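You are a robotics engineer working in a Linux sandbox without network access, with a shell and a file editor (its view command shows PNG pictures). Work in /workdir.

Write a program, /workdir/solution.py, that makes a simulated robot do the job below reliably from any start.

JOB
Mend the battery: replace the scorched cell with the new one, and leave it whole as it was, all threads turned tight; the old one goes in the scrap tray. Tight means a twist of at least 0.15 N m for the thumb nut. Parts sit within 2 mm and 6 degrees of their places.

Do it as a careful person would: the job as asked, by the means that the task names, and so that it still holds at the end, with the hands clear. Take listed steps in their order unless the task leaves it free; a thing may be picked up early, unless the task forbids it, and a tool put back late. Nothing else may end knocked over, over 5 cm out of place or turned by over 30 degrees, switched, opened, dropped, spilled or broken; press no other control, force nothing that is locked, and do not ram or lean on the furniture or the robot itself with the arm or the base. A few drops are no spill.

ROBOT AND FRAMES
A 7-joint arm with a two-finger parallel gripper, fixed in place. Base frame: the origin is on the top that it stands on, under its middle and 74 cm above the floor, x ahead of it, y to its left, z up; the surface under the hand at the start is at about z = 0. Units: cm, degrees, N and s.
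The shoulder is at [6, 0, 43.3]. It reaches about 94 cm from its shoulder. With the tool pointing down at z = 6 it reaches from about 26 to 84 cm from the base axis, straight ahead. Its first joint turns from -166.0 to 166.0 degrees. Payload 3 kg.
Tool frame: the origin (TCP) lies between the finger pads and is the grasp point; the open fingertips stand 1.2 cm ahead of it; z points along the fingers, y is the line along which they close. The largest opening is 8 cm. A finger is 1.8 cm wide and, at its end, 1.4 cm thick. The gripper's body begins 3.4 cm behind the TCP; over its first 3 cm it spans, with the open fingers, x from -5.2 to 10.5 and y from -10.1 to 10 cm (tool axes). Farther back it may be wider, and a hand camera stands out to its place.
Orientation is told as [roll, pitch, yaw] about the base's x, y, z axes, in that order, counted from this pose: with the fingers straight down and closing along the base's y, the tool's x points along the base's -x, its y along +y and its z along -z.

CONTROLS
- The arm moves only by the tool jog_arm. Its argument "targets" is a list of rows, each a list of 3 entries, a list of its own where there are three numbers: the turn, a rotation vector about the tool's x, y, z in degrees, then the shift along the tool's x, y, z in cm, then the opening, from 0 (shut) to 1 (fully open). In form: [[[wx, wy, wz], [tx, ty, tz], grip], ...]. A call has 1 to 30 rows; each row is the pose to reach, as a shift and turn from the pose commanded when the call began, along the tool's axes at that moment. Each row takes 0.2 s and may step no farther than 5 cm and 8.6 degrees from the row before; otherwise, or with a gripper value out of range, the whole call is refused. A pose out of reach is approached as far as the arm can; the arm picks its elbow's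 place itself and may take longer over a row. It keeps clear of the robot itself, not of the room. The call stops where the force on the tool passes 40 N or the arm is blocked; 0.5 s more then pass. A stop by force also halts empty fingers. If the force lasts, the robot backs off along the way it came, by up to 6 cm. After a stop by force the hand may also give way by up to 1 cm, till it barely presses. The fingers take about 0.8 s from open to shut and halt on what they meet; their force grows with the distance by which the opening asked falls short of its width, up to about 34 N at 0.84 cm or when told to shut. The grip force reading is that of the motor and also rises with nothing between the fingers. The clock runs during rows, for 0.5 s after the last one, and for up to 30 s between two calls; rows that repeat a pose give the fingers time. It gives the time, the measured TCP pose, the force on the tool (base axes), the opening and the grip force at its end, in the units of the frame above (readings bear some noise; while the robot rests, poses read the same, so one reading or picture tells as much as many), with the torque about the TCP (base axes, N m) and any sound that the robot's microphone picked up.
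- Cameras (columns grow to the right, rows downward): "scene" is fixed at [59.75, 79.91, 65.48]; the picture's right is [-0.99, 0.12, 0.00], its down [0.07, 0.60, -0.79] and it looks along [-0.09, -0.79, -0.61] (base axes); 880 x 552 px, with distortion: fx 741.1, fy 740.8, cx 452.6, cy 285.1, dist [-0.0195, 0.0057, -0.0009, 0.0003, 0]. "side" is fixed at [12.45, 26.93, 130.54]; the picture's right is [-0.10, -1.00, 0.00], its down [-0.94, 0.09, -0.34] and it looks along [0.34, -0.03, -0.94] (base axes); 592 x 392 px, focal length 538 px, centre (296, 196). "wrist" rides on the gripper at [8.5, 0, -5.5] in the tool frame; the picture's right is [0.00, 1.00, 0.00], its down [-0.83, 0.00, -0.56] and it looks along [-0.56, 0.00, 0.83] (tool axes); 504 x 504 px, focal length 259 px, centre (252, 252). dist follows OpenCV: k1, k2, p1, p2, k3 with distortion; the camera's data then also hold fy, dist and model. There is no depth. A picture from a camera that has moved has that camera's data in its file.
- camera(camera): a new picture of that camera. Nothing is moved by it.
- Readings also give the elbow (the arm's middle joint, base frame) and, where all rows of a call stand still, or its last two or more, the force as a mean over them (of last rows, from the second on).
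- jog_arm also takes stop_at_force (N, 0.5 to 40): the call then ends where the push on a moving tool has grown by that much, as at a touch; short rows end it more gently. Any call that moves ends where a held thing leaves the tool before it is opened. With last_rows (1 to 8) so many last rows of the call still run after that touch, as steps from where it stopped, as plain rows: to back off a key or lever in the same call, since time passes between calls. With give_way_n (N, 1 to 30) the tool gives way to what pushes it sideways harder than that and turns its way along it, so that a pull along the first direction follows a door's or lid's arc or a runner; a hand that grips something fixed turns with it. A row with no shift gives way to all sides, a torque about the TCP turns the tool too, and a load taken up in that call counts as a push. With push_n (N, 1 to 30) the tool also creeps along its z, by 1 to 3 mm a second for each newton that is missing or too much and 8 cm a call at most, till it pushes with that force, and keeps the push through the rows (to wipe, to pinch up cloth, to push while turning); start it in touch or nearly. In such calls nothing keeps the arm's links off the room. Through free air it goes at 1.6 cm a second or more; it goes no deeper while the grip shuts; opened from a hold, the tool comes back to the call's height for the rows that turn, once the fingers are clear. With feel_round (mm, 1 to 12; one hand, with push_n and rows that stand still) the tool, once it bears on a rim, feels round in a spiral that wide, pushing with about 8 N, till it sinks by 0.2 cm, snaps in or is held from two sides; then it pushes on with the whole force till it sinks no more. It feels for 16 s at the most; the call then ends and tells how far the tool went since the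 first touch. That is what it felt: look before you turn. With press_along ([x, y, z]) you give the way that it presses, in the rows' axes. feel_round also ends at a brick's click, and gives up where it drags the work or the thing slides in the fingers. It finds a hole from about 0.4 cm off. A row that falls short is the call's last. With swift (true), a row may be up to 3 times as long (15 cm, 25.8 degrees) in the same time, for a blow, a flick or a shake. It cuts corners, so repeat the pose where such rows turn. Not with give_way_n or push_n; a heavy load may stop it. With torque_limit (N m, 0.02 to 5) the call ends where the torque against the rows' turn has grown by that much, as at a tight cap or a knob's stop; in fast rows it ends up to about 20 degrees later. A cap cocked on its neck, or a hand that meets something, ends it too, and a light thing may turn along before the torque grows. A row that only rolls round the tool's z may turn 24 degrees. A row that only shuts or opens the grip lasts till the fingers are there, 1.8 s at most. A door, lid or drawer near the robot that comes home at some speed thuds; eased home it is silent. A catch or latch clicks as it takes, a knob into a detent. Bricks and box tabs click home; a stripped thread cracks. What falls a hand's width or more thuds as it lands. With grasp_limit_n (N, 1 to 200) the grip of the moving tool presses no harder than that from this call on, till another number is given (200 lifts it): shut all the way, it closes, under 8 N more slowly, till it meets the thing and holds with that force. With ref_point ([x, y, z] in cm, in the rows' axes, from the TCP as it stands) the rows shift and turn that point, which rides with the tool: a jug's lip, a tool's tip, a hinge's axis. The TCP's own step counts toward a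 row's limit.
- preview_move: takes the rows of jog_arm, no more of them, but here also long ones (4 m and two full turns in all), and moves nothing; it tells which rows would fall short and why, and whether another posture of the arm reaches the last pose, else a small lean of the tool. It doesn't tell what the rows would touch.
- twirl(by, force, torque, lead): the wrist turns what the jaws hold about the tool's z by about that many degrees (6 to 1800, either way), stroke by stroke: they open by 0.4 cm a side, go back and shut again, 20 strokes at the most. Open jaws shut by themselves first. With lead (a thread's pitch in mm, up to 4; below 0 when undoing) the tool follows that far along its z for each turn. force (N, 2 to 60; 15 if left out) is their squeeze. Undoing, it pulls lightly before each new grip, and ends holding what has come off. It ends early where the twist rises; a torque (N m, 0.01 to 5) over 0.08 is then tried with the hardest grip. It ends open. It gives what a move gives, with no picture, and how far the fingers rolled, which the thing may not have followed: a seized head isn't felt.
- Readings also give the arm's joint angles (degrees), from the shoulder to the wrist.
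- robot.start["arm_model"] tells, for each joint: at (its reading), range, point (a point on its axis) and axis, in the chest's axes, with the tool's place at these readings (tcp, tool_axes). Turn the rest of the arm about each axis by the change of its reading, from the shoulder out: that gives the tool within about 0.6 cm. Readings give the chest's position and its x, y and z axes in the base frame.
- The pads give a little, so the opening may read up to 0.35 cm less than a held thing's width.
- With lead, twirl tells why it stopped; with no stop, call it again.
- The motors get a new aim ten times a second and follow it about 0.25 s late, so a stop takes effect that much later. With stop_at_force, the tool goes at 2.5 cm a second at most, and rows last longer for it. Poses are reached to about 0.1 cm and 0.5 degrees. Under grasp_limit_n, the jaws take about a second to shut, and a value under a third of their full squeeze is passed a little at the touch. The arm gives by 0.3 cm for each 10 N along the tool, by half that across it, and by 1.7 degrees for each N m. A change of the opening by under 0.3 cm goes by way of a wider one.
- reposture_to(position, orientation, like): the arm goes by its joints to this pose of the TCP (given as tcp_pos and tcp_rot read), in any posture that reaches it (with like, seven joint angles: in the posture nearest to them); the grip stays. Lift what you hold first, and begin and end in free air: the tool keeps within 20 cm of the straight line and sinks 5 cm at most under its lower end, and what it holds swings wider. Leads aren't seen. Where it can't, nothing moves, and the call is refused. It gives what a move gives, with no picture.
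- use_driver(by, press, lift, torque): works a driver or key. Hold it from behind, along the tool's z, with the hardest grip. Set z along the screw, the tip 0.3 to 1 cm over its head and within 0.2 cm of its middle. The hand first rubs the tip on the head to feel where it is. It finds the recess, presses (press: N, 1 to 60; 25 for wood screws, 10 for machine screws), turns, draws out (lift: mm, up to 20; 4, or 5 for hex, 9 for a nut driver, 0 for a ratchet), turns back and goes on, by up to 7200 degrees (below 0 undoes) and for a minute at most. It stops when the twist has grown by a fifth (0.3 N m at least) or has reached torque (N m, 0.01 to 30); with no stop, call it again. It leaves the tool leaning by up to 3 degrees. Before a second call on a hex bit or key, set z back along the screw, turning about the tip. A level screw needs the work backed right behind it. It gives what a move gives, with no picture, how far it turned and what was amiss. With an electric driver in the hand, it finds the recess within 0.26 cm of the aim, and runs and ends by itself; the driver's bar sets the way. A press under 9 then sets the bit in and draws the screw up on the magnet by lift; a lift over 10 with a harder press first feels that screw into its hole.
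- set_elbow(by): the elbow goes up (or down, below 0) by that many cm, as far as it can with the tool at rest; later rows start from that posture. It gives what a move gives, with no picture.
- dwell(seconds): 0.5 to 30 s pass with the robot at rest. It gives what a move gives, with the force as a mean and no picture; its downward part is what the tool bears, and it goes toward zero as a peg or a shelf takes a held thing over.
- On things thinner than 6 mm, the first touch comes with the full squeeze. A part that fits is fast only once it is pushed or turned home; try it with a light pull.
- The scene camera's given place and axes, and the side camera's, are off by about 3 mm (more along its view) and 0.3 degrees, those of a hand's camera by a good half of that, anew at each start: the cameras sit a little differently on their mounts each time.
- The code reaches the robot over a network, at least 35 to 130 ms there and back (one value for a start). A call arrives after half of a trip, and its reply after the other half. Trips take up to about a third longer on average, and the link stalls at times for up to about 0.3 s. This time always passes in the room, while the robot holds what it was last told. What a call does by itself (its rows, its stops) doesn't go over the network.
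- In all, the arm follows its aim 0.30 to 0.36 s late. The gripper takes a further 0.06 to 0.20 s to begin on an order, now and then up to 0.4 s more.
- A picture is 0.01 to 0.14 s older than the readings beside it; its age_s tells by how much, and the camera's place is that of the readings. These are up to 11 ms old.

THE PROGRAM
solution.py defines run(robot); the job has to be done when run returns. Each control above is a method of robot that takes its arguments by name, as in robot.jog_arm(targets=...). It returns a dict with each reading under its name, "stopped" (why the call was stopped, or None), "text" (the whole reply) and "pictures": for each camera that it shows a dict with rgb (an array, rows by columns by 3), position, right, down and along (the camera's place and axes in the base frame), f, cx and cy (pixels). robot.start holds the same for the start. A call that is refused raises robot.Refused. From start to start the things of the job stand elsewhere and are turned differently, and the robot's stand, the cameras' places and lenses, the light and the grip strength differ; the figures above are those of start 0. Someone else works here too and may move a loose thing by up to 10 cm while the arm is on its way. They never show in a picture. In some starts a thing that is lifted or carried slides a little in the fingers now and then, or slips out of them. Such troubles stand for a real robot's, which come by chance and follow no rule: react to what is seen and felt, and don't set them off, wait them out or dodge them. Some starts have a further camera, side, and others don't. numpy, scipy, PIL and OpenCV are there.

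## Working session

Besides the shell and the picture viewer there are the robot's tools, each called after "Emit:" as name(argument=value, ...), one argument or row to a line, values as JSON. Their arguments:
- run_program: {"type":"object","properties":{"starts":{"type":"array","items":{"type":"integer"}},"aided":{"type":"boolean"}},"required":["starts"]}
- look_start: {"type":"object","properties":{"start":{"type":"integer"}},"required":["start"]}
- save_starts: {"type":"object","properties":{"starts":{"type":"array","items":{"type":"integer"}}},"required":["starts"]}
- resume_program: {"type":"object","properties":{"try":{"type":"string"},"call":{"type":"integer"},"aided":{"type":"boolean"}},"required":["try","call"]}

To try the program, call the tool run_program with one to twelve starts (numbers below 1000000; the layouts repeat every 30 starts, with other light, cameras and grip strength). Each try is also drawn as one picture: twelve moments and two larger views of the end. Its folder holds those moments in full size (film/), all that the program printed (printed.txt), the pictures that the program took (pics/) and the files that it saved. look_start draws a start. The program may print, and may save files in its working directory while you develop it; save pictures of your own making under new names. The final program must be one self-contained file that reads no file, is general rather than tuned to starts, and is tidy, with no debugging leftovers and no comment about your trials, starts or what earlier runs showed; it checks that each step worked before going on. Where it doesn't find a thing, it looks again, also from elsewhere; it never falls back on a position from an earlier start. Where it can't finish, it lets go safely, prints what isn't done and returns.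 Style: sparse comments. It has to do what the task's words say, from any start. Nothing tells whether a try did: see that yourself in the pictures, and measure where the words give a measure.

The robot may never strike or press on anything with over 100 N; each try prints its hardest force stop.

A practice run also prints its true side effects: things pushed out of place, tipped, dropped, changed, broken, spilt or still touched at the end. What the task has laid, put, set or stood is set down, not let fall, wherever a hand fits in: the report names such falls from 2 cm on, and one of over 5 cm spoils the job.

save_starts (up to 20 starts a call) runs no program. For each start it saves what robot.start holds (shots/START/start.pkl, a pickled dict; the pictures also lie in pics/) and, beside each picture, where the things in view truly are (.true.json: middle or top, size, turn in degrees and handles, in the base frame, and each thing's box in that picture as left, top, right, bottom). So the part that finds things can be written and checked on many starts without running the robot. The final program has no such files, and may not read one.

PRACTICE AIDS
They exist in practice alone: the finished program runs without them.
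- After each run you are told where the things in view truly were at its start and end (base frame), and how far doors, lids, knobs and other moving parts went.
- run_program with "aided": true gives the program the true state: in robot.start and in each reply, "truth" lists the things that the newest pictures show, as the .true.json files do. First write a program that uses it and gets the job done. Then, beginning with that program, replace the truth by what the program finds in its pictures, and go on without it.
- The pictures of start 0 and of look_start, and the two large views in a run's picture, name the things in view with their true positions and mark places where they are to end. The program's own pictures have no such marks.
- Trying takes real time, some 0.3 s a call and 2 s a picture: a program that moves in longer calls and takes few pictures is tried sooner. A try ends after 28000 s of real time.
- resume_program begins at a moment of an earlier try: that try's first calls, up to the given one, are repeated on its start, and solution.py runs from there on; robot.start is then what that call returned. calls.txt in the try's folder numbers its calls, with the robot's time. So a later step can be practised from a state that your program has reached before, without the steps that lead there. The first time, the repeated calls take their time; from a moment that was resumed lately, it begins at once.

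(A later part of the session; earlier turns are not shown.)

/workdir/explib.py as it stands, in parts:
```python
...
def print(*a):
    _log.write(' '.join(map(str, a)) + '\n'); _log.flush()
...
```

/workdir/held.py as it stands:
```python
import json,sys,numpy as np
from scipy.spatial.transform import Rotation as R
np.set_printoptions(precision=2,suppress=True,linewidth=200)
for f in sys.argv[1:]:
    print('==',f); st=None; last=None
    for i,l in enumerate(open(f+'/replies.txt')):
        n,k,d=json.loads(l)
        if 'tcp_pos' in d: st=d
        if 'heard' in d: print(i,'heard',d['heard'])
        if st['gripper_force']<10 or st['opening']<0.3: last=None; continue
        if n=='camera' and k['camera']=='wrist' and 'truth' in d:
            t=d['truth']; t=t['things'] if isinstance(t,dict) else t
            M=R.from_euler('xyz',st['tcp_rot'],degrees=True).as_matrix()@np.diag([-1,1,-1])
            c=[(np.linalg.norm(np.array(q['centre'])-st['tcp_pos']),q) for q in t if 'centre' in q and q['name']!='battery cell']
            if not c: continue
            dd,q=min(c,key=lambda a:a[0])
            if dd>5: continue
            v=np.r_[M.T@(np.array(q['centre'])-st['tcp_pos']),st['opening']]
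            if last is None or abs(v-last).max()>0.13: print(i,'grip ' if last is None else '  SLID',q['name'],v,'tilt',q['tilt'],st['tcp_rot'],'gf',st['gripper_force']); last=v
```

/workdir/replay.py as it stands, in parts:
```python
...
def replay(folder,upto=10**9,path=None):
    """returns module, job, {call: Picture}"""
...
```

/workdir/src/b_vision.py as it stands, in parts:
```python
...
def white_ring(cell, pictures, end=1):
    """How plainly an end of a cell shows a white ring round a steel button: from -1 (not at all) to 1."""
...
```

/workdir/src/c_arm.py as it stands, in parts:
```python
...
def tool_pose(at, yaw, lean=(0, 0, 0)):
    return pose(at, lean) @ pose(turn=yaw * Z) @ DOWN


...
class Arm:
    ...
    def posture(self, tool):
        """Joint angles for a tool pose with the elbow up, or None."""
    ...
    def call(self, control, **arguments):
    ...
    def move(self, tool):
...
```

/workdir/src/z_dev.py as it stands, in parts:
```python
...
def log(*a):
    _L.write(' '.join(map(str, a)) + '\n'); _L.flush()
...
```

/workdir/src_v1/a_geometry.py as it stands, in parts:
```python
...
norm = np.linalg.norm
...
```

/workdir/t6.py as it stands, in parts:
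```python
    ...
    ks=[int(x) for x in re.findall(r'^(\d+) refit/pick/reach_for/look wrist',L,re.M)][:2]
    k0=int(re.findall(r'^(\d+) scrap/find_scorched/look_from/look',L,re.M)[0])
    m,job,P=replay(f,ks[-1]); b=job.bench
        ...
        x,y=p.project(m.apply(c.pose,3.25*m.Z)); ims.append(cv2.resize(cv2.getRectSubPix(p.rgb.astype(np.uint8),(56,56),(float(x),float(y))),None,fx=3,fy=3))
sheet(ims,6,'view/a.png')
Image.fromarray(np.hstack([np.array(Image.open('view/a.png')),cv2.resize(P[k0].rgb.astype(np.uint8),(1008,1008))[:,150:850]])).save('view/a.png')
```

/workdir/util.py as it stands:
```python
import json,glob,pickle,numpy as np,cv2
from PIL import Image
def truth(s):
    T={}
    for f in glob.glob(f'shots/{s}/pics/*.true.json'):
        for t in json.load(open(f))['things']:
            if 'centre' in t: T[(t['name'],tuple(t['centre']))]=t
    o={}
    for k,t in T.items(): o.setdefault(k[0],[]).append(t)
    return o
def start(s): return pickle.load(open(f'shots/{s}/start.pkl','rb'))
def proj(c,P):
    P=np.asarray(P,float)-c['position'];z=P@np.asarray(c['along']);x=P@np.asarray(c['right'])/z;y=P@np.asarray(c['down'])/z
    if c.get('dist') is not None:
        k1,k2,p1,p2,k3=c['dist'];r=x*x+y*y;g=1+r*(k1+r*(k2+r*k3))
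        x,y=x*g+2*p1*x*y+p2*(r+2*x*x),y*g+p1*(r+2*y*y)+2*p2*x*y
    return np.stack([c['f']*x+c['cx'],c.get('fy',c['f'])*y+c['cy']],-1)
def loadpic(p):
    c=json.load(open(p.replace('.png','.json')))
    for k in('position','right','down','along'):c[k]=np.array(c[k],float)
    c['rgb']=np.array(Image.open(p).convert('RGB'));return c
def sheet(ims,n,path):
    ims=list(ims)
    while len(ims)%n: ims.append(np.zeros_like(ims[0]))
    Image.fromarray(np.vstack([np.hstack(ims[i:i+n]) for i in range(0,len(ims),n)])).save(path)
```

```bash
cd /workdir && sed -n 58,104p runs/015_start15/log.txt | cut -c1-250; echo; sed -n 293,322p runs/015_start11/log.txt | cut -c1-200; grep -n "scrap tray" runs/015_start11/log.txt
```

```text
49 remove/unscrew/reach_for/settle/move jog_a t 67.7 [41.17, 13.6, 11.78] [0.1, -0.1, 45.0] op 3.63 Fz -0.2 j5 [49.9, 8.7] 
50 remove/unscrew twirl t 135.5 [41.13, 13.63, 11.94] [0.3, 0.0, -105.0] op 3.48 Fz 0.7 j5 [-62.5, 13.7] fingers rolled: -930.0|strokes: 6
51 remove/unscrew twirl t 198.1 [41.14, 13.59, 12.14] [-0.5, 0.4, -95.2] op 3.48 Fz -1.0 j5 [-67.1, 18.5] fingers rolled: -730.0|strokes: 5
52 remove/unscrew twirl t 244.9 [41.19, 13.64, 12.79] [-0.2, 0.6, -95.4] op 2.16 Fz -0.7 j5 [-66.9, 19.2] fingers rolled: -540.0|strokes: 4|stopped: it has come off its thread and is still held
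53 remove/unscrew/take/look wrist
   TRUTH thumb nut [41.2, 13.7, 12.0] yaw -101.0 tilt 1
   . refine nut [41.18 13.74 12.12] yaw 45.1 up [ 0.   -0.04  1.  ] d [-0.01  0.11  0.05] q 0.95
   # take nut [41.19 13.62 12.07] yaw 45.1 up [ 0. -0.  1.] in hand [-0.03 -0.    0.72] [ 0.  -0.6  0. ] cpu 0.1
54 remove/unscrew/lift/<genexpr>/creep jog_a t 246.7 [41.17, 13.67, 14.33] [-0.1, 0.6, -95.3] op 2.16 Fz -0.3 j5 [-61.5, 19.7] 
55 remove/park/set_down/check_load/look wrist
   TRUTH thumb nut [41.2, 13.7, 13.5] yaw -101.0 tilt 1
   . refine nut [41.16 13.76 13.66] yaw 45.2 up [-0.   -0.04  1.  ] d [-0. -0.  0.] q 0.89
   . refine nut [41.16 13.81 13.7 ] yaw 45.2 up [-0.   -0.05  1.  ] d [0.   0.04 0.05] q 0.88
   . refine nut [41.16 13.81 13.7 ] yaw 45.2 up [-0.   -0.05  1.  ] d [0.   0.04 0.05] q 0.88
   . refine nut [41.16 13.83 13.72] yaw 45.2 up [-0.   -0.05  1.  ] d [0.   0.07 0.06] q 0.91
56 remove/park/set_down/look scene
57 remove/park/set_down/travel/untwist jog_a t 249.6 [41.17, 13.62, 14.25] [-0.7, -0.2, 160.2] op 2.14 Fz -0.6 j5 [-43.8, 11.7] 
58 remove/park/set_down/travel/move jog_a t 255.4 [40.94, 24.86, 14.28] [0.4, 0.3, 3.5] op 0.0 Fz 1.0 j5 [-3.5, 12.5] heard: thud|stopped in row 21: the held thing left the tool; the commanded pose is now the measured one
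   !! Setback it slipped out of the fingers
59 recover dwell t 259.0 [40.94, 24.86, 14.28] [0.4, 0.3, 3.5] op 0.0 Fz -0.5 j5 [-3.5, 12.5] 
60 recover/rise/creep jog_a t 260.9 [40.91, 24.88, 16.81] [0.5, 0.3, 3.5] op 0.0 Fz -0.1 j5 [-2.4, 16.3] 
61 remove/find_lost/find_lost/search/jaws jog_a t 262.6 [40.91, 24.88, 16.79] [0.4, 0.3, 3.5] op 8.01 Fz 0.3 j5 [-2.4, 16.3] 
62 remove/find_lost/find_lost/search/look_at/travel/move jog_a t 264.6 [40.99, 24.77, 27.98] [0.4, 0.3, 3.5] op 8.01 Fz 0.1 j5 [2.1, 34.9] 
63 remove/find_lost/find_lost/search/look_at/travel/move jog_a t 267.1 [34.95, 17.99, 28.04] [0.2, 0.0, 45.0] op 8.01 Fz -0.8 j5 [0.5, 34.3] 
64 remove/find_lost/find_lost/search/look_at/look wrist
   TRUTH thumb nut [41.9, 21.6, 2.1] yaw 40.0 tilt 180
65 remove/find_lost/find_lost/search/look_on/look scene
66 remove/find_lost/find_lost/search/look_on/look side
67 remove/find_lost/find_lost/search/examine/look_at/travel/move jog_a t 271.1 [40.81, 22.44, 28.03] [-0.2, 0.2, -29.8] op 8.01 Fz 0.4 j5 [3.0, 35.0] 
68 remove/find_lost/find_lost/search/examine/look_at/travel/move jog_a t 273.2 [40.76, 22.48, 13.09] [0.1, 0.0, -29.8] op 8.01 Fz 0.8 j5 [-12.4, 9.5] 
69 remove/find_lost/find_lost/search/examine/look_at/look wrist
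70 remove/find_lost/find_lost/search/examine/look_at/travel/move jog_a t 277.2 [41.32, 20.5, 13.02] [-0.1, 0.0, 60.1] op 8.01 Fz 0.3 j5 [-37.5, 12.1] 
71 remove/find_lost/find_lost/search/examine/look_at/look wrist
   TRUTH contact plate [45.5, 18.0, 9.0] yaw -135.0 tilt 0
72 remove/find_lost/find_lost/search/examine/look_at/travel/move jog_a t 281.1 [41.23, 22.17, 13.07] [-0.1, 0.0, 150.2] op 8.01 Fz -0.2 j5 [-54.6, 18.8] 
73 remove/find_lost/find_lost/search/examine/look_at/travel/move jog_a t 282.9 [41.21, 22.17, 9.1] [-0.1, 0.0, 150.1] op 8.01 Fz 0.6 j5 [-64.3, 16.0] 
74 remove/find_lost/find_lost/search/examine/look_at/look wrist
   . refine nut [41.85 21.54  2.11] yaw 150.3 up [ 0. -0.  1.] d [-0.02  0.02 -0.  ] q 0.53
   . refine nut [41.97 21.67  1.85] yaw 145.4 up [-0.35 -0.47  0.81] d [-0.01  0.05 -0.05] q 0.79
   . refine nut [41.92 21.54  2.11] yaw -44.7 up [ 0.  0. -1.] d [-0.05  0.02  0.  ] q 0.84
   . refine nut [41.95 21.75  2.24] yaw -24.8 up [-0.26 -0.57 -0.78] d [-0.02  0.13  0.04] q 0.66
   . refine nut [41.96 21.79  2.54] yaw 13.6 up [-0.97 -0.24  0.  ] d [-0.02  0.17 -0.  ] q 0.47
   . refine nut [42.1  21.69  1.91] yaw 40.1 up [-0.78 -0.53  0.33] d [ 0.02  0.07 -0.19] q 0.67
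   . refine nut [41.87 21.47  2.34] yaw 57.9 up [-0.35 -0.56  0.75] d [-0.01 -0.15 -0.  ] q 0.57
   . refine nut [41.98 21.67  1.84] yaw 52.5 up [-0.38 -0.45  0.81] d [ 0.01  0.04 -0.06] q 0.77
   # search FOUND nut [41.92 21.54  2.11] yaw -44.7 up [ 0.  0. -1.] cpu 3.1
   !! Failure the hand cannot get at the nut

   . refine old cell [43.07  7.49  4.04] yaw 136.7 up [-0.63  0.59  0.5 ] d [ 0.47 -0.46  0.13] q 0.80
   . refine old cell [42.31  8.27  5.24] yaw 137.1 up [-0.68  0.64  0.35] d [ 0.02  0.03 -0.31] q 0.34
   # check_load SLID old cell [43.22  7.31  4.02] yaw 136.6 up [-0.66  0.61  0.43] in hand [0.23 0.   3.38] [ 0.71  5.17 -0.  ] cpu 0.2
183 scrap/set_down/let_go/jaws jog_a t 594.8 [41.03, 9.4, 5.55] [0.1, 59.4, 136.5] op 3.02 Fz 0.4 j5 [-99.9, 55.1] 
184 scrap/set_down/let_go/rise/creep jog_a t 596.5 [40.95, 9.51, 8.07] [0.0, 59.3, 136.5] op 3.02 Fz 0.1 j5 [-98.9, 55.1] 
185 scrap/set_down/let_go/rise/move jog_a t 598.2 [41.0, 9.45, 14.55] [0.1, 59.3, 136.5] op 3.02 Fz 0.6 j5 [-96.0, 55.6] 
186 scrap dwell t 600.8 [41.0, 9.45, 14.54] [0.1, 59.4, 136.5] op 3.02 Fz 0.8 j5 [-96.0, 55.6] 
187 scrap/find_lost/find_lost/search/jaws jog_a t 602.1 [41.0, 9.45, 14.54] [0.1, 59.4, 136.5] op 8.01 Fz 0.1 j5 [-96.0, 55.6] 
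188 scrap/find_lost/find_lost/search/look_at/travel/move jog_a t 604.2 [41.0, 9.52, 28.05] [0.1, 59.3, 136.5] op 8.01 Fz 0.2 j5 [-84.7, 59.7] 
189 scrap/find_lost/find_lost/search/look_at/travel/move jog_a t 609.3 [39.88, -0.95, 28.09] [0.0, 0.0, 45.0] op 8.01 Fz 0.3 j5 [-32.6, 39.8] 
190 scrap/find_lost/find_lost/search/look_at/travel/move jog_a t 610.2 [39.87, -0.95, 28.08] [0.0, 0.1, 45.1] op 8.01 Fz -0.5 j5 [-32.7, 39.8] 
191 scrap/find_lost/find_lost/search/look_at/look wrist
   TRUTH scorched cell [43.3, 7.6, 2.7] yaw 46.0 tilt 90
192 scrap/find_lost/find_lost/search/look_on/look scene
193 scrap/find_lost/find_lost/search/look_on/look side
194 scrap/find_lost/find_lost/search/examine/look_at/travel/move jog_a t 614.0 [43.96, 7.34, 27.98] [-0.1, -0.1, -30.2] op 8.01 Fz -0.2 j5 [-11.3, 34.6] 
195 scrap/find_lost/find_lost/search/examine/look_at/travel/move jog_a t 616.3 [43.96, 7.22, 11.02] [-0.1, -0.1, -30.2] op 8.01 Fz -0.3 j5 [35.6, 5.7] 
196 scrap/find_lost/find_lost/search/examine/look_at/look wrist
197 scrap/find_lost/find_lost/search/examine/look_at/travel/move jog_a t 620.2 [43.77, 7.78, 11.18] [-0.1, 0.3, 59.8] op 8.01 Fz -0.8 j5 [-2.2, 3.7] 
198 scrap/find_lost/find_lost/search/examine/look_at/look wrist
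199 scrap/find_lost/find_lost/search/examine/look_at/travel/move jog_a t 624.1 [43.39, 7.55, 11.11] [0.2, 0.2, 150.0] op 8.01 Fz -0.8 j5 [-40.0, 5.7] 
200 scrap/find_lost/find_lost/search/examine/look_at/look wrist
   . refine old cell [44.03  6.88  4.65] yaw 164.1 up [0. 0. 1.] d [-0.09 -0.01 -0.  ] q 0.24
   . refine old cell [43.61  7.04  3.98] yaw 127.7 up [ 0.   -0.22  0.97] d [-0.11  0.15 -0.22] q 0.28
   . refine old cell [43.4   7.52  2.31] yaw 136.9 up [ 0.73 -0.68  0.  ] d [-0.03 -0.07  0.  ] q 0.44
   . refine old cell [43.84  7.08  2.68] yaw 41.0 up [ 0.73 -0.68 -0.03] d [-0.08 -0.01 -0.32] q 0.58
   # search FOUND old cell [43.84  7.08  2.68] yaw 41.0 up [ 0.73 -0.68 -0.03] cpu 1.4
   !! Failure the hand cannot get at the old cell
201 look wrist
202 look_on/look scene
13:   TRUTH scrap tray [44.5, 9.9, 2.7] yaw -135.0 tilt 0
```

```bash
cd /workdir && cat > jn.py <<'E'
import json,sys
f,a,b=sys.argv[1],int(sys.argv[2]),int(sys.argv[3])
for i,l in enumerate(open(f+'/replies.txt')):
    n,k,d=json.loads(l)
    if a<=i<=b and 'joint angles' in d and n!='camera': print(i,n[:5],d['tcp_pos'],d['tcp_rot'],[round(v) for v in d['joint angles']],[round(v) for v in d['elbow']],[t for t in d['text'].split('\n') if 'out of reach' in t])
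E
python3 jn.py runs/015_start13 0 60 | cut -c1-420; python3 jn.py runs/015_start14 186 190; python3 -c "
import json
d=json.loads(open('/workdir/runs/015_start13/replies.txt').readline())[2]; print(d['arm_model']['range'])
for i,l in enumerate(open('/workdir/runs/015_start13/replies.txt')):
    if i==58: print(json.loads(l)[2]['text'])"
```

```text
0 start [24.41, 43.91, 33.25] [0.0, 0.0, 0.0] [65, -4, 2, 139, 0, 45, 67] [8, 6, 75] []
1 jog_a [24.41, 43.91, 33.25] [0.0, 0.0, 0.0] [65, -4, 2, 139, 0, 45, 67] [8, 6, 75] []
2 jog_a [24.41, 43.91, 33.25] [0.0, 0.0, 0.0] [65, -4, 2, 139, 0, 45, 67] [8, 6, 75] []
6 jog_a [45.52, 17.93, 33.26] [0.1, -0.2, 45.2] [48, -12, -24, 147, -7, 44, -16] [9, -2, 76] []
7 jog_a [45.52, 17.93, 32.96] [0.1, -0.3, 45.2] [48, -12, -24, 147, -7, 43, -16] [9, -2, 76] []
10 jog_a [49.1, 21.65, 32.97] [0.1, -0.1, 45.2] [50, -3, -24, 138, -2, 44, -17] [12, 2, 75] []
11 jog_a [49.17, 21.67, 15.9] [0.1, -0.1, 45.2] [48, 22, -18, 139, 20, 21, -33] [21, 13, 69] []
13 jog_a [51.25, 19.58, 15.98] [0.0, -0.1, -44.6] [63, 27, -35, 136, 37, 26, 42] [20, 16, 68] []
14 jog_a [51.26, 19.58, 14.99] [0.0, -0.1, -44.6] [62, 29, -33, 135, 38, 25, 41] [20, 16, 68] []
16 jog_a [51.14, 19.6, 27.05] [0.0, -0.1, -44.6] [79, 10, -54, 138, 13, 37, 59] [15, 8, 74] []
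17 jog_a [49.11, 21.64, 27.03] [0.0, -0.1, -44.6] [82, 7, -54, 140, 10, 36, 64] [14, 8, 74] []
19 jog_a [49.11, 21.64, 27.01] [0.2, 0.1, 110.6] [62, 5, -35, 140, 5, 36, -87] [15, 6, 74] []
20 jog_a [49.12, 21.62, 27.02] [0.1, 0.1, 135.1] [65, 5, -38, 140, 5, 36, -112] [14, 6, 74] []
22 jog_a [47.0, 23.77, 27.01] [0.1, 0.1, 135.0] [66, 4, -36, 142, 4, 35, -107] [14, 6, 75] []
23 jog_a [46.91, 23.74, 14.98] [0.1, 0.1, 135.0] [58, 24, -24, 140, 28, 20, -125] [19, 15, 69] []
25 jog_a [46.97, 23.71, 15.93] [0.1, 0.1, 135.0] [59, 22, -25, 140, 26, 21, -124] [18, 15, 70] []
26 jog_a [49.13, 21.66, 15.98] [0.1, 0.0, -159.8] [41, 21, -13, 140, 13, 20, -183] [21, 11, 70] []
28 jog_a [54.65, 27.29, 15.95] [0.1, -0.2, 46.2] [72, 38, -40, 122, 43, 35, -46] [18, 21, 64] []
29 jog_a [54.75, 27.27, 15.97] [0.1, -0.2, 45.4] [72, 38, -40, 122, 44, 36, -45] [19, 21, 64] []
30 jog_a [54.73, 27.32, 14.47] [0.1, -0.2, 45.4] [70, 40, -38, 121, 45, 34, -46] [19, 22, 64] []
32 jog_a [54.77, 27.29, 24.02] [0.1, -0.2, 45.4] [79, 28, -50, 124, 33, 42, -39] [16, 18, 68] []
33 jog_a [58.26, 30.84, 24.03] [0.1, -0.2, 45.4] [74, 35, -46, 113, 34, 47, -37] [18, 20, 66] []
35 jog_a [58.2, 30.89, 28.0] [0.1, -0.2, 45.4] [78, 31, -50, 113, 31, 50, -35] [17, 19, 68] []
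36 jog_a [35.02, 18.85, 27.97] [0.0, 0.1, 44.8] [80, -28, -54, 163, -36, 41, 14] [11, -12, 74] []
40 jog_a [44.79, 17.22, 27.93] [-0.1, 0.0, 44.9] [92, -16, -71, 150, -25, 38, -3] [14, -6, 74] []
41 jog_a [44.77, 17.18, 15.17] [-0.1, 0.0, 44.9] [147, -27, -132, 146, -55, 24, 18] [26, -6, 69] []
44 jog_a [44.76, 17.18, 15.17] [-0.1, 0.0, 44.9] [147, -27, -132, 146, -55, 24, 18] [26, -6, 69] []
45 jog_a [44.76, 17.18, 15.17] [-0.1, 0.0, 44.9] [147, -27, -132, 146, -55, 24, 18] [26, -6, 69] []
47 jog_a [44.75, 17.16, 14.51] [-0.1, 0.0, 44.9] [144, -31, -130, 145, -61, 27, 22] [26, -7, 68] []
48 jog_a [44.76, 17.19, 11.82] [-0.1, 0.0, 44.9] [142, -39, -131, 142, -72, 30, 29] [29, -10, 65] []
49 jog_a [44.73, 17.19, 11.73] [-0.1, 0.0, 44.9] [143, -39, -131, 142, -72, 30, 29] [29, -10, 64] []
50 twirl [44.73, 17.09, 11.91] [0.1, -0.4, -95.2] [125, -60, -115, 141, -88, 52, -186] [29, -20, 56] []
51 twirl [44.75, 17.06, 12.12] [0.4, 0.2, -95.6] [124, -60, -114, 141, -88, 52, -186] [29, -20, 56] []
52 twirl [44.72, 17.12, 12.72] [0.3, 0.3, -95.5] [124, -60, -114, 142, -87, 52, -186] [28, -20, 56] []
54 jog_a [44.74, 17.12, 14.23] [0.3, 0.3, -95.5] [122, -58, -111, 143, -85, 53, -187] [28, -20, 57] []
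57 jog_a [44.77, 17.13, 14.18] [-0.2, 0.2, 160.0] [124, -54, -113, 143, -82, 49, -83] [28, -19, 59] []
58 jog_a [41.39, 25.07, 14.19] [0.3, 0.1, 3.6] [141, -48, -117, 141, -76, 42, 82] [31, -10, 62] []
59 jog_a [40.5, 27.32, 14.38] [-0.1, 0.8, -41.9] [163, -30, -134, 143, -55, 25, 119] [28, 0, 68] ['out of reach, approached as far as the arm can: row 7 (row 7: joint 1, 7 at its end (1 is at the shoulder); short by 0.3 cm and 3.0 degrees)']
60 jog_a [40.48, 27.33, 15.84] [-0.1, 0.8, -42.1] [160, -28, -131, 144, -51, 26, 116] [27, -1, 69] []
186 jog_a [39.43, 6.36, 27.95] [0.4, 0.1, 44.7] [9, -20, 2, 166, 2, 34, -35] [3, 0, 76] []
190 jog_a [30.88, 1.81, 27.94] [0.2, 0.4, 36.3] [-53, -99, 77, 174, 78, 100, -83] [-7, 30, 40] ['out of reach, approached as far as the arm can: row 4 (row 4: joint 2, 4 at its end (1 is at the shoulder); short by 1.5 cm and 1.0 degrees)']
[[-164.0, 164.0], [-99.0, 99.0], [-164.0, 164.0], [6.0, 174.0], [-164.0, 164.0], [-33.0, 179.0], [-209.0, 119.0]]
time: 254.7
tcp_pos: [41.39, 25.07, 14.19]
tcp_rot: [0.3, 0.1, 3.6]
contact_force: [-0.2, 0.5, -0.1]
wrist_torque: [0.0, -0.01, 0.01]
opening: 2.1
gripper_force: 36.9
joint angles: [141.0, -47.7, -117.1, 141.3, -76.2, 42.3, 82.0]
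elbow: [30.85, -10.5, 61.9]
joints allow a turn about the tool's z of: [50.0, -290.0]
chest position: [0.0, 0.01, 43.31]
chest axes: [[1.0, 0.0, 0.0], [0.0, 1.0, 0.0], [0.0, 0.0, 1.0]]
```

```bash
cd /workdir && python3 held.py runs/015_start{0,2,4,7,10,11,12,17} | grep -v 'grip ' | cut -c1-170; sed -n 500,512p runs/015_start17/log.txt | cut -c1-220;  sed -n 564,574p runs/015_start17/log.txt | cut -c1-220; sed -n 640,674p runs/015_start17/log.txt | grep -v refine | cut -c1-220; sed -n 222,236p runs/015_start2/log.txt | grep -v refine | cut -c1-220
```

```text
== runs/015_start0
113   SLID pack cover [-0.05  0.06  2.31  3.73] tilt 0 [0.1, 0.1, 44.4] gf 34.1
168   SLID scorched cell [ 0.08 -0.08  2.96  1.71] tilt 1 [0.2, -0.2, 44.8] gf 34.1
333   SLID contact plate [-0.1  -0.    2.05  3.75] tilt 0 [0.1, 0.4, 44.6] gf 34.0
393   SLID thumb nut [0.07 0.02 1.66 2.1 ] tilt 0 [0.1, 0.1, -30.3] gf 34.0
== runs/015_start2
113   SLID pack cover [0.07 0.04 2.23 3.73] tilt 0 [0.0, 0.0, 45.7] gf 33.4
179   SLID scorched cell [0.18 0.01 2.93 1.72] tilt 0 [0.0, -0.1, 45.1] gf 32.9
302   SLID contact plate [ 0.05 -0.02  2.05  3.75] tilt 0 [0.1, 0.6, 44.5] gf 33.3
== runs/015_start4
125   SLID pack cover [-0.04  0.02  2.28  3.75] tilt 0 [-0.1, -0.1, 45.6] gf 38.0
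181   SLID scorched cell [0.08 0.   2.87 1.71] tilt 1 [-0.2, 0.3, 45.2] gf 38.5
== runs/015_start7
119   SLID pack cover [0.1  0.04 2.31 3.71] tilt 0 [-0.2, -0.1, 45.3] gf 40.8
173   SLID scorched cell [ 0.1  -0.04  2.93  1.71] tilt 0 [0.0, 0.2, 45.2] gf 40.6
231   SLID new cell [ 0.06 -0.03  3.54  1.72] tilt 0 [0.1, -0.1, 45.3] gf 40.6
435   SLID contact plate [-0.02 -0.13  2.08  3.73] tilt 0 [-0.1, 0.1, 45.0] gf 41.5
== runs/015_start10
114   SLID pack cover [-0.03  0.    2.27  3.71] tilt 0 [0.1, 0.1, 45.0] gf 32.2
170   SLID scorched cell [ 0.02 -0.04  2.92  1.72] tilt 0 [0.0, 0.1, 44.9] gf 31.9
255   SLID contact plate [ 0.02 -0.02  1.29  1.52] tilt 0 [0.1, 0.4, 44.7] gf 32.1
296   SLID contact plate [-0.05  0.01  2.03  3.73] tilt 0 [0.2, 0.3, 44.4] gf 32.2
== runs/015_start11
114   SLID pack cover [ 0.08 -0.    2.3   3.75] tilt 0 [-0.1, 0.0, 45.6] gf 33.7
171   SLID scorched cell [ 0.15 -0.08  2.98  1.71] tilt 1 [0.1, 0.1, 44.9] gf 33.6
== runs/015_start12
113   SLID pack cover [ 0.   -0.05  2.32  3.73] tilt 0 [0.0, 0.1, 45.6] gf 36.7
167   SLID scorched cell [ 0.02 -0.02  3.    1.74] tilt 0 [0.1, 0.1, 44.9] gf 37.4
300   SLID contact plate [-0.04  0.01  2.06  3.76] tilt 0 [0.7, -0.3, 45.5] gf 37.1
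== runs/015_start17
112   SLID pack cover [ 0.02 -0.02  2.26  3.74] tilt 0 [-0.1, -0.3, 45.4] gf 38.1
168   SLID scorched cell [-0.06  0.02  3.02  1.71] tilt 1 [0.2, -0.3, 45.1] gf 38.4
260   SLID contact plate [ 0.11 -0.02  1.1   1.51] tilt 0 [0.0, 0.0, 45.4] gf 38.4
295   SLID contact plate [-0.06 -0.06  2.    3.73] tilt 0 [0.1, 0.0, 45.2] gf 37.6
426   SLID thumb nut [-0.11 -0.01  0.54  2.13] tilt 90 [0.1, 0.1, 46.6] gf 38.1
321 screw_on/refit/pick/take/look wrist
   . refine nut [49.44 -2.84  2.22] yaw -154.4 up [0.02 0.02 1.  ] d [-0.13 -0.11  0.11] q 0.94
   # take nut [49.56 -2.73  2.11] yaw -154.4 up [-0.  0.  1.] in hand [0.01 0.   0.68] [-0.  0.  0.] cpu 0.1
322 screw_on/refit/pick/lift/<genexpr>/creep jog_a t 787.1 [49.58, -2.63, 4.36] [-0.2, 0.0, 45.1] op 2.18 Fz -1.4 j5 [-58.8, 8.7] 
323 screw_on/refit/insert/check_load/look wrist
   TRUTH thumb nut [49.6, -2.6, 3.7] yaw 42.0 tilt 1
   . refine nut [49.45 -2.75  3.8 ] yaw -154.4 up [0.02 0.02 1.  ] d [0. 0. 0.] q 0.85
   . refine nut [49.45 -2.77  3.83] yaw -154.4 up [0.02 0.03 1.  ] d [ 0.01 -0.02  0.04] q 0.95
   . refine nut [49.45 -2.77  3.83] yaw -154.4 up [0.02 0.03 1.  ] d [ 0.01 -0.02  0.04] q 0.95
   . refine nut [49.45 -2.77  3.83] yaw -154.4 up [0.02 0.03 1.  ] d [-0.03 -0.06  0.04] q 0.95
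324 screw_on/refit/insert/travel/move jog_a t 789.4 [49.69, -2.71, 11.98] [-0.3, -0.1, 45.1] op 0.0 Fz 0.0 j5 [-45.7, 15.9] stopped in row 7: the held thing left the tool; the commanded pose is now the measured one
   !! Setback it slipped out of the fingers
325 recover dwell t 792.9 [49.66, -2.72, 11.93] [-0.2, 0.0, 45.1] op 0.0 Fz -0.2 j5 [-45.8, 15.9] 
   # take nut [49.64 -2.61  2.11] yaw -148.2 up [-0.  0.  1.] in hand [ 0.07 -0.    0.74] [ 0.   0.1 -0. ] cpu 0.1
365 screw_on/refit/pick/lift/<genexpr>/creep jog_a t 852.7 [49.77, -2.51, 4.26] [-0.1, -0.1, 45.0] op 2.12 Fz 0.3 j5 [86.7, 32.7] 
366 screw_on/refit/insert/check_load/look wrist
   TRUTH thumb nut [49.7, -2.6, 3.5] yaw 36.0 tilt 0
   . refine nut [49.6  -2.67  3.64] yaw -148.2 up [0.02 0.02 1.  ] d [ 0. -0. -0.] q 0.95
   . refine nut [49.58 -2.73  3.68] yaw -148.2 up [0.02 0.02 1.  ] d [-0.03 -0.06  0.04] q 0.97
   . refine nut [49.58 -2.73  3.68] yaw -148.2 up [0.02 0.02 1.  ] d [-0.03 -0.06  0.04] q 0.97
   . refine nut [49.57 -2.74  3.69] yaw -148.2 up [0.02 0.02 1.  ] d [-0.03 -0.07  0.04] q 0.96
367 screw_on/refit/insert/travel/move jog_a t 855.8 [49.68, -2.62, 14.5] [-0.1, -0.1, 45.0] op 0.0 Fz 0.6 j5 [69.3, 35.6] stopped in row 8: the held thing left the tool; the commanded pose is now the measured one
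   !! Setback it slipped out of the fingers
368 recover dwell t 859.4 [49.68, -2.62, 14.5] [-0.1, -0.1, 45.0] op 0.0 Fz -0.1 j5 [69.3, 35.6] 
408 screw_on/refit/tidy/park/set_down/let_go/jaws jog_a t 914.0 [49.82, -2.91, 3.52] [15.0, -0.1, 45.1] op 3.39 Fz -1.0 j5 [83.8, 60.8] 
409 screw_on/refit/tidy/park/set_down/let_go/rise/creep jog_a t 915.7 [49.97, -2.91, 6.0] [15.0, -0.1, 45.1] op 3.39 Fz 0.5 j5 [81.3, 61.9] 
410 screw_on/refit/tidy/park/set_down/let_go/rise/move jog_a t 917.6 [49.96, -2.63, 14.29] [15.0, -0.1, 45.1] op 3.39 Fz 0.4 j5 [71.8, 65.6] 
411 screw_on/refit/tidy/pick/reach_for/travel/move jog_a t 919.6 [49.68, -2.64, 14.38] [0.1, 0.2, 45.0] op 3.39 Fz 0.3 j5 [81.2, 50.9] 
412 screw_on/refit/tidy/pick/reach_for/look wrist
   TRUTH thumb nut [49.2, -2.0, 2.5] yaw -45.0 tilt 90
413 screw_on/refit/tidy/pick/reach_for/look scene
414 screw_on/refit/tidy/pick/reach_for/jaws jog_a t 921.3 [49.68, -2.65, 14.38] [0.1, 0.2, 45.0] op 3.6 Fz 0.1 j5 [81.2, 50.9] 
415 screw_on/refit/tidy/pick/reach_for/move jog_a t 922.9 [49.72, -2.53, 6.3] [0.1, 0.2, 45.0] op 3.6 Fz 0.2 j5 [92.4, 47.5] 
416 screw_on/refit/tidy/pick/reach_for/look wrist
417 screw_on/refit/tidy/pick/reach_for/move jog_a t 924.6 [49.23, -2.02, 5.64] [0.1, 0.1, 46.6] op 3.6 Fz -0.3 j5 [93.7, 47.0] 
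418 screw_on/refit/tidy/pick/reach_for/creep jog_a t 926.4 [49.27, -2.11, 3.15] [0.1, 0.1, 46.6] op 3.6 Fz 0.2 j5 [96.8, 46.5] 
419 screw_on/refit/tidy/pick/reach_for/settle/move jog_a t 927.9 [49.16, -2.08, 3.03] [0.1, 0.1, 46.5] op 3.6 Fz 0.3 j5 [97.1, 46.4] 
420 screw_on/refit/tidy/pick/reach_for/settle jog_a t 929.0 [49.16, -2.09, 3.03] [0.1, 0.1, 46.5] op 3.6 Fz 0.3 j5 [97.1, 46.4] 
421 screw_on/refit/tidy/pick/reach_for/settle jog_a t 930.0 [49.16, -2.09, 3.03] [0.1, 0.1, 46.5] op 3.6 Fz -1.0 j5 [97.1, 46.4] 
422 screw_on/refit/tidy/pick/reach_for/settle jog_a t 931.1 [49.03, -2.08, 3.02] [0.1, 0.1, 46.5] op 3.6 Fz 0.2 j5 [97.2, 46.4] 
423 screw_on/refit/tidy/pick/jaws jog_a t 932.1 [49.03, -2.07, 3.01] [0.1, 0.1, 46.5] op 2.13 Fz 0.5 j5 [97.2, 46.4] 
424 screw_on/refit/tidy/pick/take/look wrist
   # take nut [48.85 -2.26  2.55] yaw 46.6 up [ 0.69  0.73 -0.  ] in hand [0.26 0.   0.47] [-0.  89.9  0. ] cpu 0.1
425 screw_on/refit/tidy/pick/lift/<genexpr>/creep jog_a t 933.7 [49.12, -2.17, 4.54] [0.1, 0.1, 46.6] op 2.13 Fz -0.7 j5 [95.4, 47.0] 
426 screw_on/refit/tidy/park/set_down/check_load/look wrist
   TRUTH thumb nut [49.2, -2.1, 4.0] yaw -43.0 tilt 90
   # check_load SLID nut [48.91 -2.42  4.06] yaw -133.5 up [0.69 0.73 0.01] in hand [ 0.32 -0.02  0.48] [-0.04 89.38  0.  ] cpu 0.3
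427 screw_on/refit/tidy/park/set_down/look scene
428 screw_on/refit/tidy/park/set_down/travel/move jog_a t 936.4 [48.89, -2.12, 13.05] [0.1, 0.1, 46.5] op 0.0 Fz -0.2 j5 [83.7, 49.7] stopped in row 7: the held thing left the tool; the commanded pose is now the measured
   !! Setback it slipped out of the fingers
429 recover dwell t 939.9 [48.89, -2.13, 13.04] [0.1, 0.1, 46.5] op 0.0 Fz 0.5 j5 [83.7, 49.7] 
140 remove/park/set_down/look scene
141 remove/park/set_down/travel/move jog_a t 548.5 [63.02, 31.89, 13.87] [0.1, 0.5, -44.9] op 1.53 Fz -0.2 j5 [8.4, 36.0] 
142 remove/park/set_down/travel/move jog_a t 550.1 [63.02, 31.79, 13.04] [0.1, 0.5, -44.8] op 1.53 Fz 0.5 j5 [8.6, 35.3] 
143 remove/park/set_down/check_load/look wrist
   TRUTH contact plate [63.0, 31.8, 12.1] yaw 135.0 tilt 1
   # check_load SLID plate [63.06 31.8  11.65] yaw -45.0 up [ 0.   -0.01  1.  ] in hand [-0.03  0.04  1.39] [-0.02 -0.14  0.  ] cpu 0.4
144 remove/park/set_down/look scene
145 remove/park/set_down/travel/move jog_a t 552.5 [62.93, 31.79, 13.03] [0.1, 0.5, -44.8] op 1.53 Fz 0.0 j5 [8.6, 35.2] 
146 remove/park/set_down/move jog_a t 555.0 [62.93, 31.81, 4.89] [0.0, 0.4, -45.2] op 0.0 Fz -0.1 j5 [9.5, 29.7] stopped in row 7: the held thing left the tool; the commanded pose is now the measured one
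   !! Setback it slipped out of the fingers
147 recover dwell t 558.6 [62.93, 31.82, 4.9] [0.0, 0.3, -45.2] op 0.0 Fz -0.4 j5 [9.5, 29.7] 
```

```bash
cd /workdir && cat > mv.py <<'E'
import json,sys,numpy as np
for f in sys.argv[1:]:
    seen={}; out=[]
    try: L=open(f+'/replies.txt')
    except: continue
    for i,l in enumerate(L):
        n,k,d=json.loads(l)
        if 'tcp_pos' in d: st=d
        if 'truth' in d and n in('camera','start'):
            t=d['truth']; t=t['things'] if isinstance(t,dict) else t
            for q in t:
                if q['name'] in('new cell','scrap tray','pack cover','contact plate') and 'centre' in q:
                    c=np.array(q['centre']); o=seen.get(q['name'])
                    if o is not None and np.linalg.norm(c-o[0])>0.5 and o[1]<10 and st['gripper_force']<10 and abs(c[2]-o[0][2])<0.3: out.append((o[2],i,q['name'],o[0].tolist(),c.tolist()))
                    seen[q['name']]=(c,st['gripper_force'],i)
    if out: print(f,out)
E
python3 mv.py runs/*; sed -n 364,392p runs/015_start7/log.txt | grep -v refine| cut -c1-200; cat runs/015_start17/printed.txt
```

```text
230 refit/insert/travel/move jog_a t 676.5 [59.82, 25.16, 16.54] [0.1, -0.1, 45.3] op 1.72 Fz 0.4 j5 [-23.7, 33.7] 
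231 refit/insert/check_load/look wrist
   TRUTH new cell [59.8, 25.1, 13.0] yaw -146.0 tilt 0
   # check_load SLID new cell [59.77 25.13 13.32] yaw 45.2 up [0.05 0.04 1.  ] in hand [0.06 0.01 3.22] [-0.33  3.6   0.  ] cpu 0.2
232 refit/insert/settle/move jog_a t 678.3 [59.69, 24.95, 15.36] [-0.1, -3.6, 45.3] op 1.72 Fz -0.1 j5 [-25.1, 27.1] 
233 refit/insert/settle jog_a t 679.4 [59.69, 24.95, 15.37] [-0.1, -3.6, 45.3] op 1.72 Fz -0.1 j5 [-25.1, 27.1] 
234 refit/insert/settle jog_a t 680.5 [59.69, 24.95, 15.37] [-0.1, -3.6, 45.3] op 1.72 Fz -0.5 j5 [-25.1, 27.1] 
235 refit/insert/settle jog_a t 681.6 [59.59, 25.0, 15.34] [-0.5, -3.8, 45.3] op 1.72 Fz -0.3 j5 [-25.6, 26.5] 
236 refit/insert/<genexpr>/creep jog_a t 684.1 [59.62, 25.09, 10.79] [-0.5, -3.8, 45.3] op 1.72 Fz -0.4 j5 [-28.3, 22.7] 
237 refit/insert/settle/move jog_a t 685.6 [59.69, 25.05, 10.54] [-0.6, -3.8, 45.3] op 1.72 Fz 1.5 j5 [-28.5, 22.5] 
238 refit/insert/settle jog_a t 686.8 [59.55, 24.99, 10.54] [-0.5, -3.8, 45.3] op 1.72 Fz 0.5 j5 [-28.5, 22.3] 
239 refit/insert/settle jog_a t 687.9 [59.55, 24.99, 10.54] [-0.5, -3.8, 45.3] op 1.72 Fz -0.2 j5 [-28.5, 22.4] 
240 refit/insert/settle jog_a t 689.0 [59.57, 24.98, 10.58] [0.0, -3.6, 45.3] op 1.72 Fz -0.9 j5 [-28.0, 22.9] 
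241 refit/insert/creep jog_a t 690.2 [59.67, 25.03, 10.52] [-0.1, -3.6, 45.3] op 1.72 Fz 0.4 j5 [-28.0, 22.9] stopped in row 3
242 refit/insert/creep jog_a t 691.6 [59.68, 25.03, 10.52] [0.0, -3.6, 45.3] op 1.72 Fz 1.7 j5 [-27.9, 22.9] stopped in row 4
243 refit/insert/creep jog_a t 692.5 [59.68, 25.04, 10.8] [0.0, -3.6, 45.3] op 1.72 Fz -1.5 j5 [-27.8, 23.2] 
244 refit/insert/settle/move jog_a t 694.0 [59.54, 24.98, 10.59] [-0.5, -3.8, 44.8] op 1.72 Fz -1.3 j5 [-28.3, 22.3] 
245 refit/insert/creep jog_a t 695.3 [59.54, 24.96, 10.52] [-0.5, -3.8, 44.8] op 1.72 Fz 0.1 j5 [-28.3, 22.2] stopped in row 3
246 refit/insert/creep jog_a t 696.8 [59.68, 25.02, 10.55] [-0.6, -3.5, 45.4] op 1.72 Fz 0.9 j5 [-28.3, 22.8] stopped in row 5
247 refit/insert/creep jog_a t 697.7 [59.58, 25.0, 10.8] [-0.6, -3.5, 45.4] op 1.72 Fz -0.7 j5 [-28.2, 23.0] 
248 refit/insert/settle/move jog_a t 699.2 [59.52, 24.9, 10.52] [-0.6, -3.5, 45.4] op 1.72 Fz 0.0 j5 [-28.4, 22.7] 
249 refit/insert/settle jog_a t 700.4 [59.53, 24.89, 10.5] [-0.2, -3.2, 44.8] op 1.72 Fz -1.0 j5 [-27.8, 23.1] 
250 refit/insert/settle jog_a t 701.5 [59.55, 24.94, 10.55] [0.0, -3.7, 45.3] op 1.72 Fz -1.0 j5 [-27.8, 22.7] 
251 refit/insert/settle jog_a t 702.6 [59.55, 24.94, 10.54] [0.0, -3.7, 45.3] op 1.72 Fz -0.9 j5 [-27.8, 22.7] 
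252 refit/insert/creep jog_a t 703.9 [59.55, 24.94, 10.52] [0.0, -3.7, 45.3] op 1.72 Fz 0.6 j5 [-27.8, 22.6] stopped in row 4
The battery is mended.
```

```bash
cd /workdir && python3 - <<'E'
from util import *
np.set_printoptions(precision=1,suppress=True)
R=np.array([[1,1],[-1,1]])/2**.5
for s in range(30):
    T=truth(s); c=np.array(T['pack cover'][0]['centre'][:2]) if 'pack cover' in T else None
    f=lambda n:(R@(np.array(T[n][0]['centre'][:2])-c), round(np.hypot(T[n][0]['centre'][0]-6,T[n][0]['centre'][1])),T[n][0]['yaw']) if n in T else None
    print(s,c,round(np.hypot(c[0]-6,c[1])),'tray',f('scrap tray'),'cell',f('new cell'))
E
```

```text
0 [56.2 21.6] 55 tray (array([-21.6,  -5. ]), 39, -135.0) cell (array([10.8,  0.6]), 65, -144.0)
1 [49.1 14.5] 45 tray (array([-21.4,  -5. ]), 32, -135.0) cell (array([14.1,  8.6]), 56, -14.0)
2 [59.8 18. ] 57 tray (array([-21.5,  -4.9]), 42, -135.0) cell (array([18.7,  2. ]), 73, -15.0)
3 [59.8 18. ] 57 tray (array([-8.5,  8.6]), 45, -142.0) cell (array([15. ,  7.2]), 68, 33.0)
4 [56.2 21.6] 55 tray (array([-15.8,   0.8]), 40, 34.0) cell (array([-3.8,  4.5]), 50, -65.0)
5 [56.2 21.6] 55 tray (array([-21.6,  -5. ]), 39, -135.0) cell (array([26. , -0.3]), 79, -11.0)
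6 [59.8 25.1] 59 tray (array([-13.9,  -3.6]), 48, 138.0) cell (array([7.5, 5.7]), 65, -6.0)
7 [59.8 25.1] 59 tray None cell (array([17.8,  5.9]), 75, -147.0)
8 [59.8 18. ] 57 tray (array([-21.5,  -4.9]), 42, -135.0) cell (array([-12.1,  -2.8]), 48, -109.0)
9 [56.2 28.6] 58 tray (array([-21.5,  -4.9]), 40, -135.0) cell (array([24.5, -2.4]), 82, -151.0)
10 [59.7 25.1] 59 tray (array([-6.2, -9.9]), 58, 60.0) cell (array([21.4, -4.7]), 81, -106.0)
11 [56.2 28.6] 58 tray None cell (array([16. ,  0.4]), 73, 0.0)
12 [56.2 28.6] 58 tray (array([ -4.5, -10.1]), 57, 55.0) cell (array([16.3,  2.5]), 73, 92.0)
13 [49.1 21.6] 48 tray None cell (array([-6.9, -9.5]), 46, 60.0)
14 [52.7 32.2] 57 tray None cell (array([7.4, 7.3]), 63, 150.0)
15 [45.6 18. ] 43 tray (array([-21.5,  -4.9]), 28, -135.0) cell (array([ 8.8, -6.5]), 54, 135.0)
16 [59.7 25.1] 59 tray None cell (array([22. ,  4.9]), 79, -8.0)
17 [52.7 11. ] 48 tray None cell (array([22.6,  0.3]), 68, -175.0)
18 [52.7 32.2] 57 tray (array([-21.6,  -5. ]), 37, -135.0) cell (array([18.1,  7.8]), 74, 105.0)
19 [52.7 18. ] 50 tray (array([-21.5,  -4.9]), 35, -135.0) cell (array([-4.9,  8. ]), 43, 176.0)
20 [66.8 25.1] 66 tray None cell (array([-11.4,  -6.7]), 59, 178.0)
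21 [59.8 18. ] 57 tray (array([-21.5,  -4.9]), 42, -135.0) cell (array([21.8, -7.5]), 80, -144.0)
22 [59.8 32.2] 63 tray (array([  3.3, -10. ]), 69, -126.0) cell (array([-9.3,  9.5]), 52, 83.0)
23 [49.1 21.6] 48 tray (array([-21.5,  -5.1]), 32, -135.0) cell (array([ 6.7, -4.9]), 56, -129.0)
24 [49.1 21.6] 48 tray (array([-21.5,  -5.1]), 32, -135.0) cell (array([13.9,  1.2]), 61, 129.0)
25 [56.2 14.5] 52 tray (array([-21.5,  -4.9]), 39, -135.0) cell (array([  3.6, -10.7]), 61, 146.0)
26 [66.8 25.1] 66 tray (array([-21.4,  -5. ]), 50, -135.0) cell (array([13.6,  1. ]), 78, -71.0)
27 [52.7 25.1] 53 tray None cell (array([15.7, -4.2]), 69, -117.0)
28 [56.2 14.5] 52 tray (array([-21.5,  -4.9]), 39, -135.0) cell (array([ 4.9, -4.8]), 59, 23.0)
29 [59.7 18. ] 57 tray (array([ -2.5, -10.2]), 60, 39.0) cell (array([17.6, -6.7]), 75, 132.0)
```

```bash
cd /workdir && sed -i "s/ and o\[1\]<10 and st\['gripper_force'\]<10 and abs(c\[2\]-o\[0\]\[2\])<0.3/ and abs(c[2]-o[0][2])<0.3 and c[2]<5/" mv.py && python3 mv.py runs/* ; cat src/a_geometry.py src/b_vision.py src/c_arm.py > solution.py; cat >> solution.py <<'E'
def run(robot):
    np.set_printoptions(precision=1,suppress=True,linewidth=200)
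    def show(n,o): print(n,o['time'],o['tcp_pos'],o['tcp_rot'],np.array(o['joint angles']),o['elbow'],o['stopped'],[l for l in o['text'].split('\n') if not l.startswith(('time', 'tcp_', 'contact_f', 'wrist_t', 'opening', 'gripper_f', 'joint', 'elbow:', 'chest', 'mean f'))])
    print(list(robot.start))
    show('start',robot.start)
    for i in range(2): show('elbow',robot.set_elbow(by=20))
    if 'arm_model' not in robot.start: return
    arm=Arm(robot)
    arm.call('dwell',seconds=0.5)
    q=arm.posture(arm.aim); print('canon',q)
    arm.call('reposture_to',position=arm.state['tcp_pos'],orientation=arm.state['tcp_rot'],like=q.tolist()); show('rep',arm.state)
    for at,yaw in (((44.8,17.2,28),45),((44.8,17.2,15.5),45),((44.8,17.2,15.5),-60),((44.8,17.2,15.5),200),((44.8,17.2,28),200),((44.8,17.2,28),-60)):
        arm.move(tool_pose(at,yaw)); show('mv',arm.state)
    show('elbow',robot.set_elbow(by=20))
    q=arm.posture(arm.aim); print('canon',q)
    arm.call('reposture_to',position=arm.state['tcp_pos'],orientation=arm.state['tcp_rot'],like=q.tolist()); show('rep',arm.state)
E
```

```text
(no output)
```

Emit:
resume_program(
  try="015_start13",
  call=24,
  aided=true,
)

```text
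start 13: the program ran to its end; ended at 68 s after 14 calls; force stops 0; side effects: none; picture: runs/016_start13/film.png
truly, at the start (base frame, cm): new cell middle [51.0, 10.0, 4.7], turned 60.0 degrees; pack cover middle [49.1, 21.6, 7.0], turned -135.0 degrees; thumb nut middle [53.5, 26.0, 11.0], turned -135.0 degrees; thumb nut middle [44.8, 17.2, 11.0], turned -135.0 degrees; pack scrap top [37.5, 2.8, 1.8], turned -135.0 degrees
truly, at the end (base frame, cm): new cell middle [51.0, 10.0, 4.7], turned 60.0 degrees; pack cover middle [49.1, 21.6, 7.0], turned -135.0 degrees; thumb nut middle [53.5, 26.0, 11.0], turned -135.0 degrees; thumb nut middle [44.8, 17.2, 11.0], turned -135.0 degrees; pack scrap top [37.5, 2.8, 1.8], turned -135.0 degrees; cell holder middle [49.1, 21.6, 6.3], turned -135.0 degrees; grey work board middle [49.1, 21.6, 1.4], turned -135.0 degrees; scrap tray middle [37.5, 2.8, 2.7], turned -135.0 degrees; leaflet middle [71.1, 3.1, 13.3], turned -136.0 degrees
['stopped', 'text', 'time', 'tcp_pos', 'tcp_rot', 'contact_force', 'wrist_torque', 'opening', 'gripper_force', 'joint angles', 'elbow', 'chest position', 'chest axes', 'taken', 'truth', 'pictures', 'arm_model']
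start 30.6 [46.91, 23.71, 14.97] [0.1, 0.1, 135.0] [  58.4   23.7  -23.8  140.1   27.6   20.3 -124.7] [19.23, 15.03, 69.22] None ['taken']
elbow 32.0 [46.91, 23.71, 14.97] [0.1, 0.1, 135.0] [  41.9   21.5   -9.9  141.1   11.2   18.1 -112.9] [21.13, 11.93, 69.77] None ['out of reach, approached as far as the arm can: row 1']
elbow 33.0 [46.92, 23.7, 14.98] [0.1, 0.1, 135.0] [  41.9   21.5   -9.9  141.1   11.3   18.1 -113. ] [21.13, 11.93, 69.77] None ['out of reach, approached as far as the arm can: row 1']
canon [  30.1   21.    -0.1  141.5   -0.3   17.6 -104.6]
rep 35.2 [46.95, 23.68, 14.97] [0.1, 0.1, 135.0] [  30.    21.1    0.   141.3   -0.6   17.7 -104.4] [22.23, 9.51, 70.0] None []
mv 38.9 [44.74, 17.17, 28.0] [-0.1, -0.1, 45.1] [ 34.   -6.1 -10.3 151.4  -2.1  34.5 -19.6] [10.36, 1.36, 75.53] None []
mv 41.0 [44.67, 17.15, 15.53] [-0.1, -0.1, 45.1] [ 34.6  15.6  -8.6 150.8   9.4  13.8 -28. ] [20.16, 8.27, 71.63] None []
mv 45.1 [44.74, 17.21, 15.49] [0.1, -0.1, -60.1] [ 56.4  18.2 -26.5 149.3  29.5  16.2  62.6] [18.48, 12.04, 71.43] None []
mv 53.7 [44.79, 17.27, 15.5] [0.3, 0.0, -160.2] [  -1.6   17.2   20.8  149.6  -24.1   15.6 -158. ] [22.69, 2.6, 70.97] None []
mv 55.8 [44.68, 17.2, 28.06] [-0.1, -0.1, -160.2] [  -8.6   -7.1   33.4  151.1    6.9   35.1 -180.9] [9.48, 3.81, 75.3] None []
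mv 64.3 [44.72, 17.2, 27.98] [0.0, -0.1, -60.0] [-35.4 -11.6  61.5 150.7  17.3  36.1  71.5] [8.14, 7.36, 74.84] None []
elbow 66.1 [44.75, 17.2, 28.01] [0.0, -0.1, -60.0] [  0.6  -6.4  23.9 151.1   4.4  34.8  80.7] [10.06, 3.3, 75.33] None ['out of reach, approached as far as the arm can: row 1']
canon [ 23.9  -5.8  -0.  151.2  -0.   34.7  83.9]
rep 67.6 [44.74, 17.21, 28.01] [0.0, -0.1, -60.0] [ 19.3  -5.9   4.8 151.2   0.7  34.7  83.4] [10.65, 2.17, 75.79] None []
```

```bash
cd /workdir && head -30 runs/015_start13/calls.txt | cut -c1-100 | tail -10
```

```text
21 27.0 s camera
22 28.5 s jog_arm
23 30.6 s jog_arm
24 30.6 s camera
25 32.2 s jog_arm
26 35.3 s jog_arm
27 35.3 s camera
28 40.3 s jog_arm
29 41.4 s jog_arm
30 42.9 s jog_arm
```

```bash
cd /workdir && grep -h white_ring runs/01[2-5]*/log.txt | awk '{printf "%s ", $NF}'; echo; cat > t7.py <<'E'
from replay import *
np.set_printoptions(precision=2,suppress=True,linewidth=200)
ims=[]
for s in (0,2,4,7,10,11,12,14,17):
    f=f'runs/015_start{s}'
    n=[int(l.split()[0]) for l in open(f+'/log.txt') if 'find_scorched/look_from/look' in l][0]
    n2=[int(l.split()[0]) for l in open(f+'/log.txt') if 'scrap/pick/reach_for/look wrist' in l][0]
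    m,job,P=replay(f,n2+1)
    print(s,np.array([m.white_ring(c,[P[n]]) for c in job.cells]),np.array([m.white_ring(c,[P[n2]]) for c in job.cells]))
    ims.append(cv2.resize(P[n].rgb[150:310,110:390].astype(np.uint8),None,fx=1.8,fy=1.8))
sheet(ims,3,'view/a.png')
E
python3 t7.py
```

```text
1.0 1.0 1.0 1.0 1.0 0.0 0.757768 0.9455926 1.0 1.0 
0 [ 1.   -0.92  1.   -0.93  1.  ] [ 1.   -0.87  1.   -0.52  1.  ]
2 [ 1.   -0.97  1.   -1.    1.  ] [ 1.   -0.99  1.   -0.93  0.85]
4 [ 0.76 -1.    1.   -0.95  0.8 ] [ 1.   -0.9   1.   -0.95  0.96]
7 [ 1.   -1.    1.   -0.96  1.  ] [ 1.   -0.67  1.   -0.95  1.  ]
10 [ 0.81 -1.    1.   -1.    1.  ] [ 1.   -0.78  1.   -1.    0.46]
11 [ 1.   -0.92  1.   -1.    1.  ] [ 1.   -0.77  1.   -0.84  1.  ]
12 [ 0.82 -1.    1.   -1.    1.  ] [ 1.   -0.71  1.   -0.85  1.  ]
14 [ 1.   -1.    1.   -0.95  0.98] [ 1.   -0.92  1.   -0.81  1.  ]
17 [ 1. -1.  1. -1.  1.] [ 1.   -0.96  1.   -0.88  1.  ]
```

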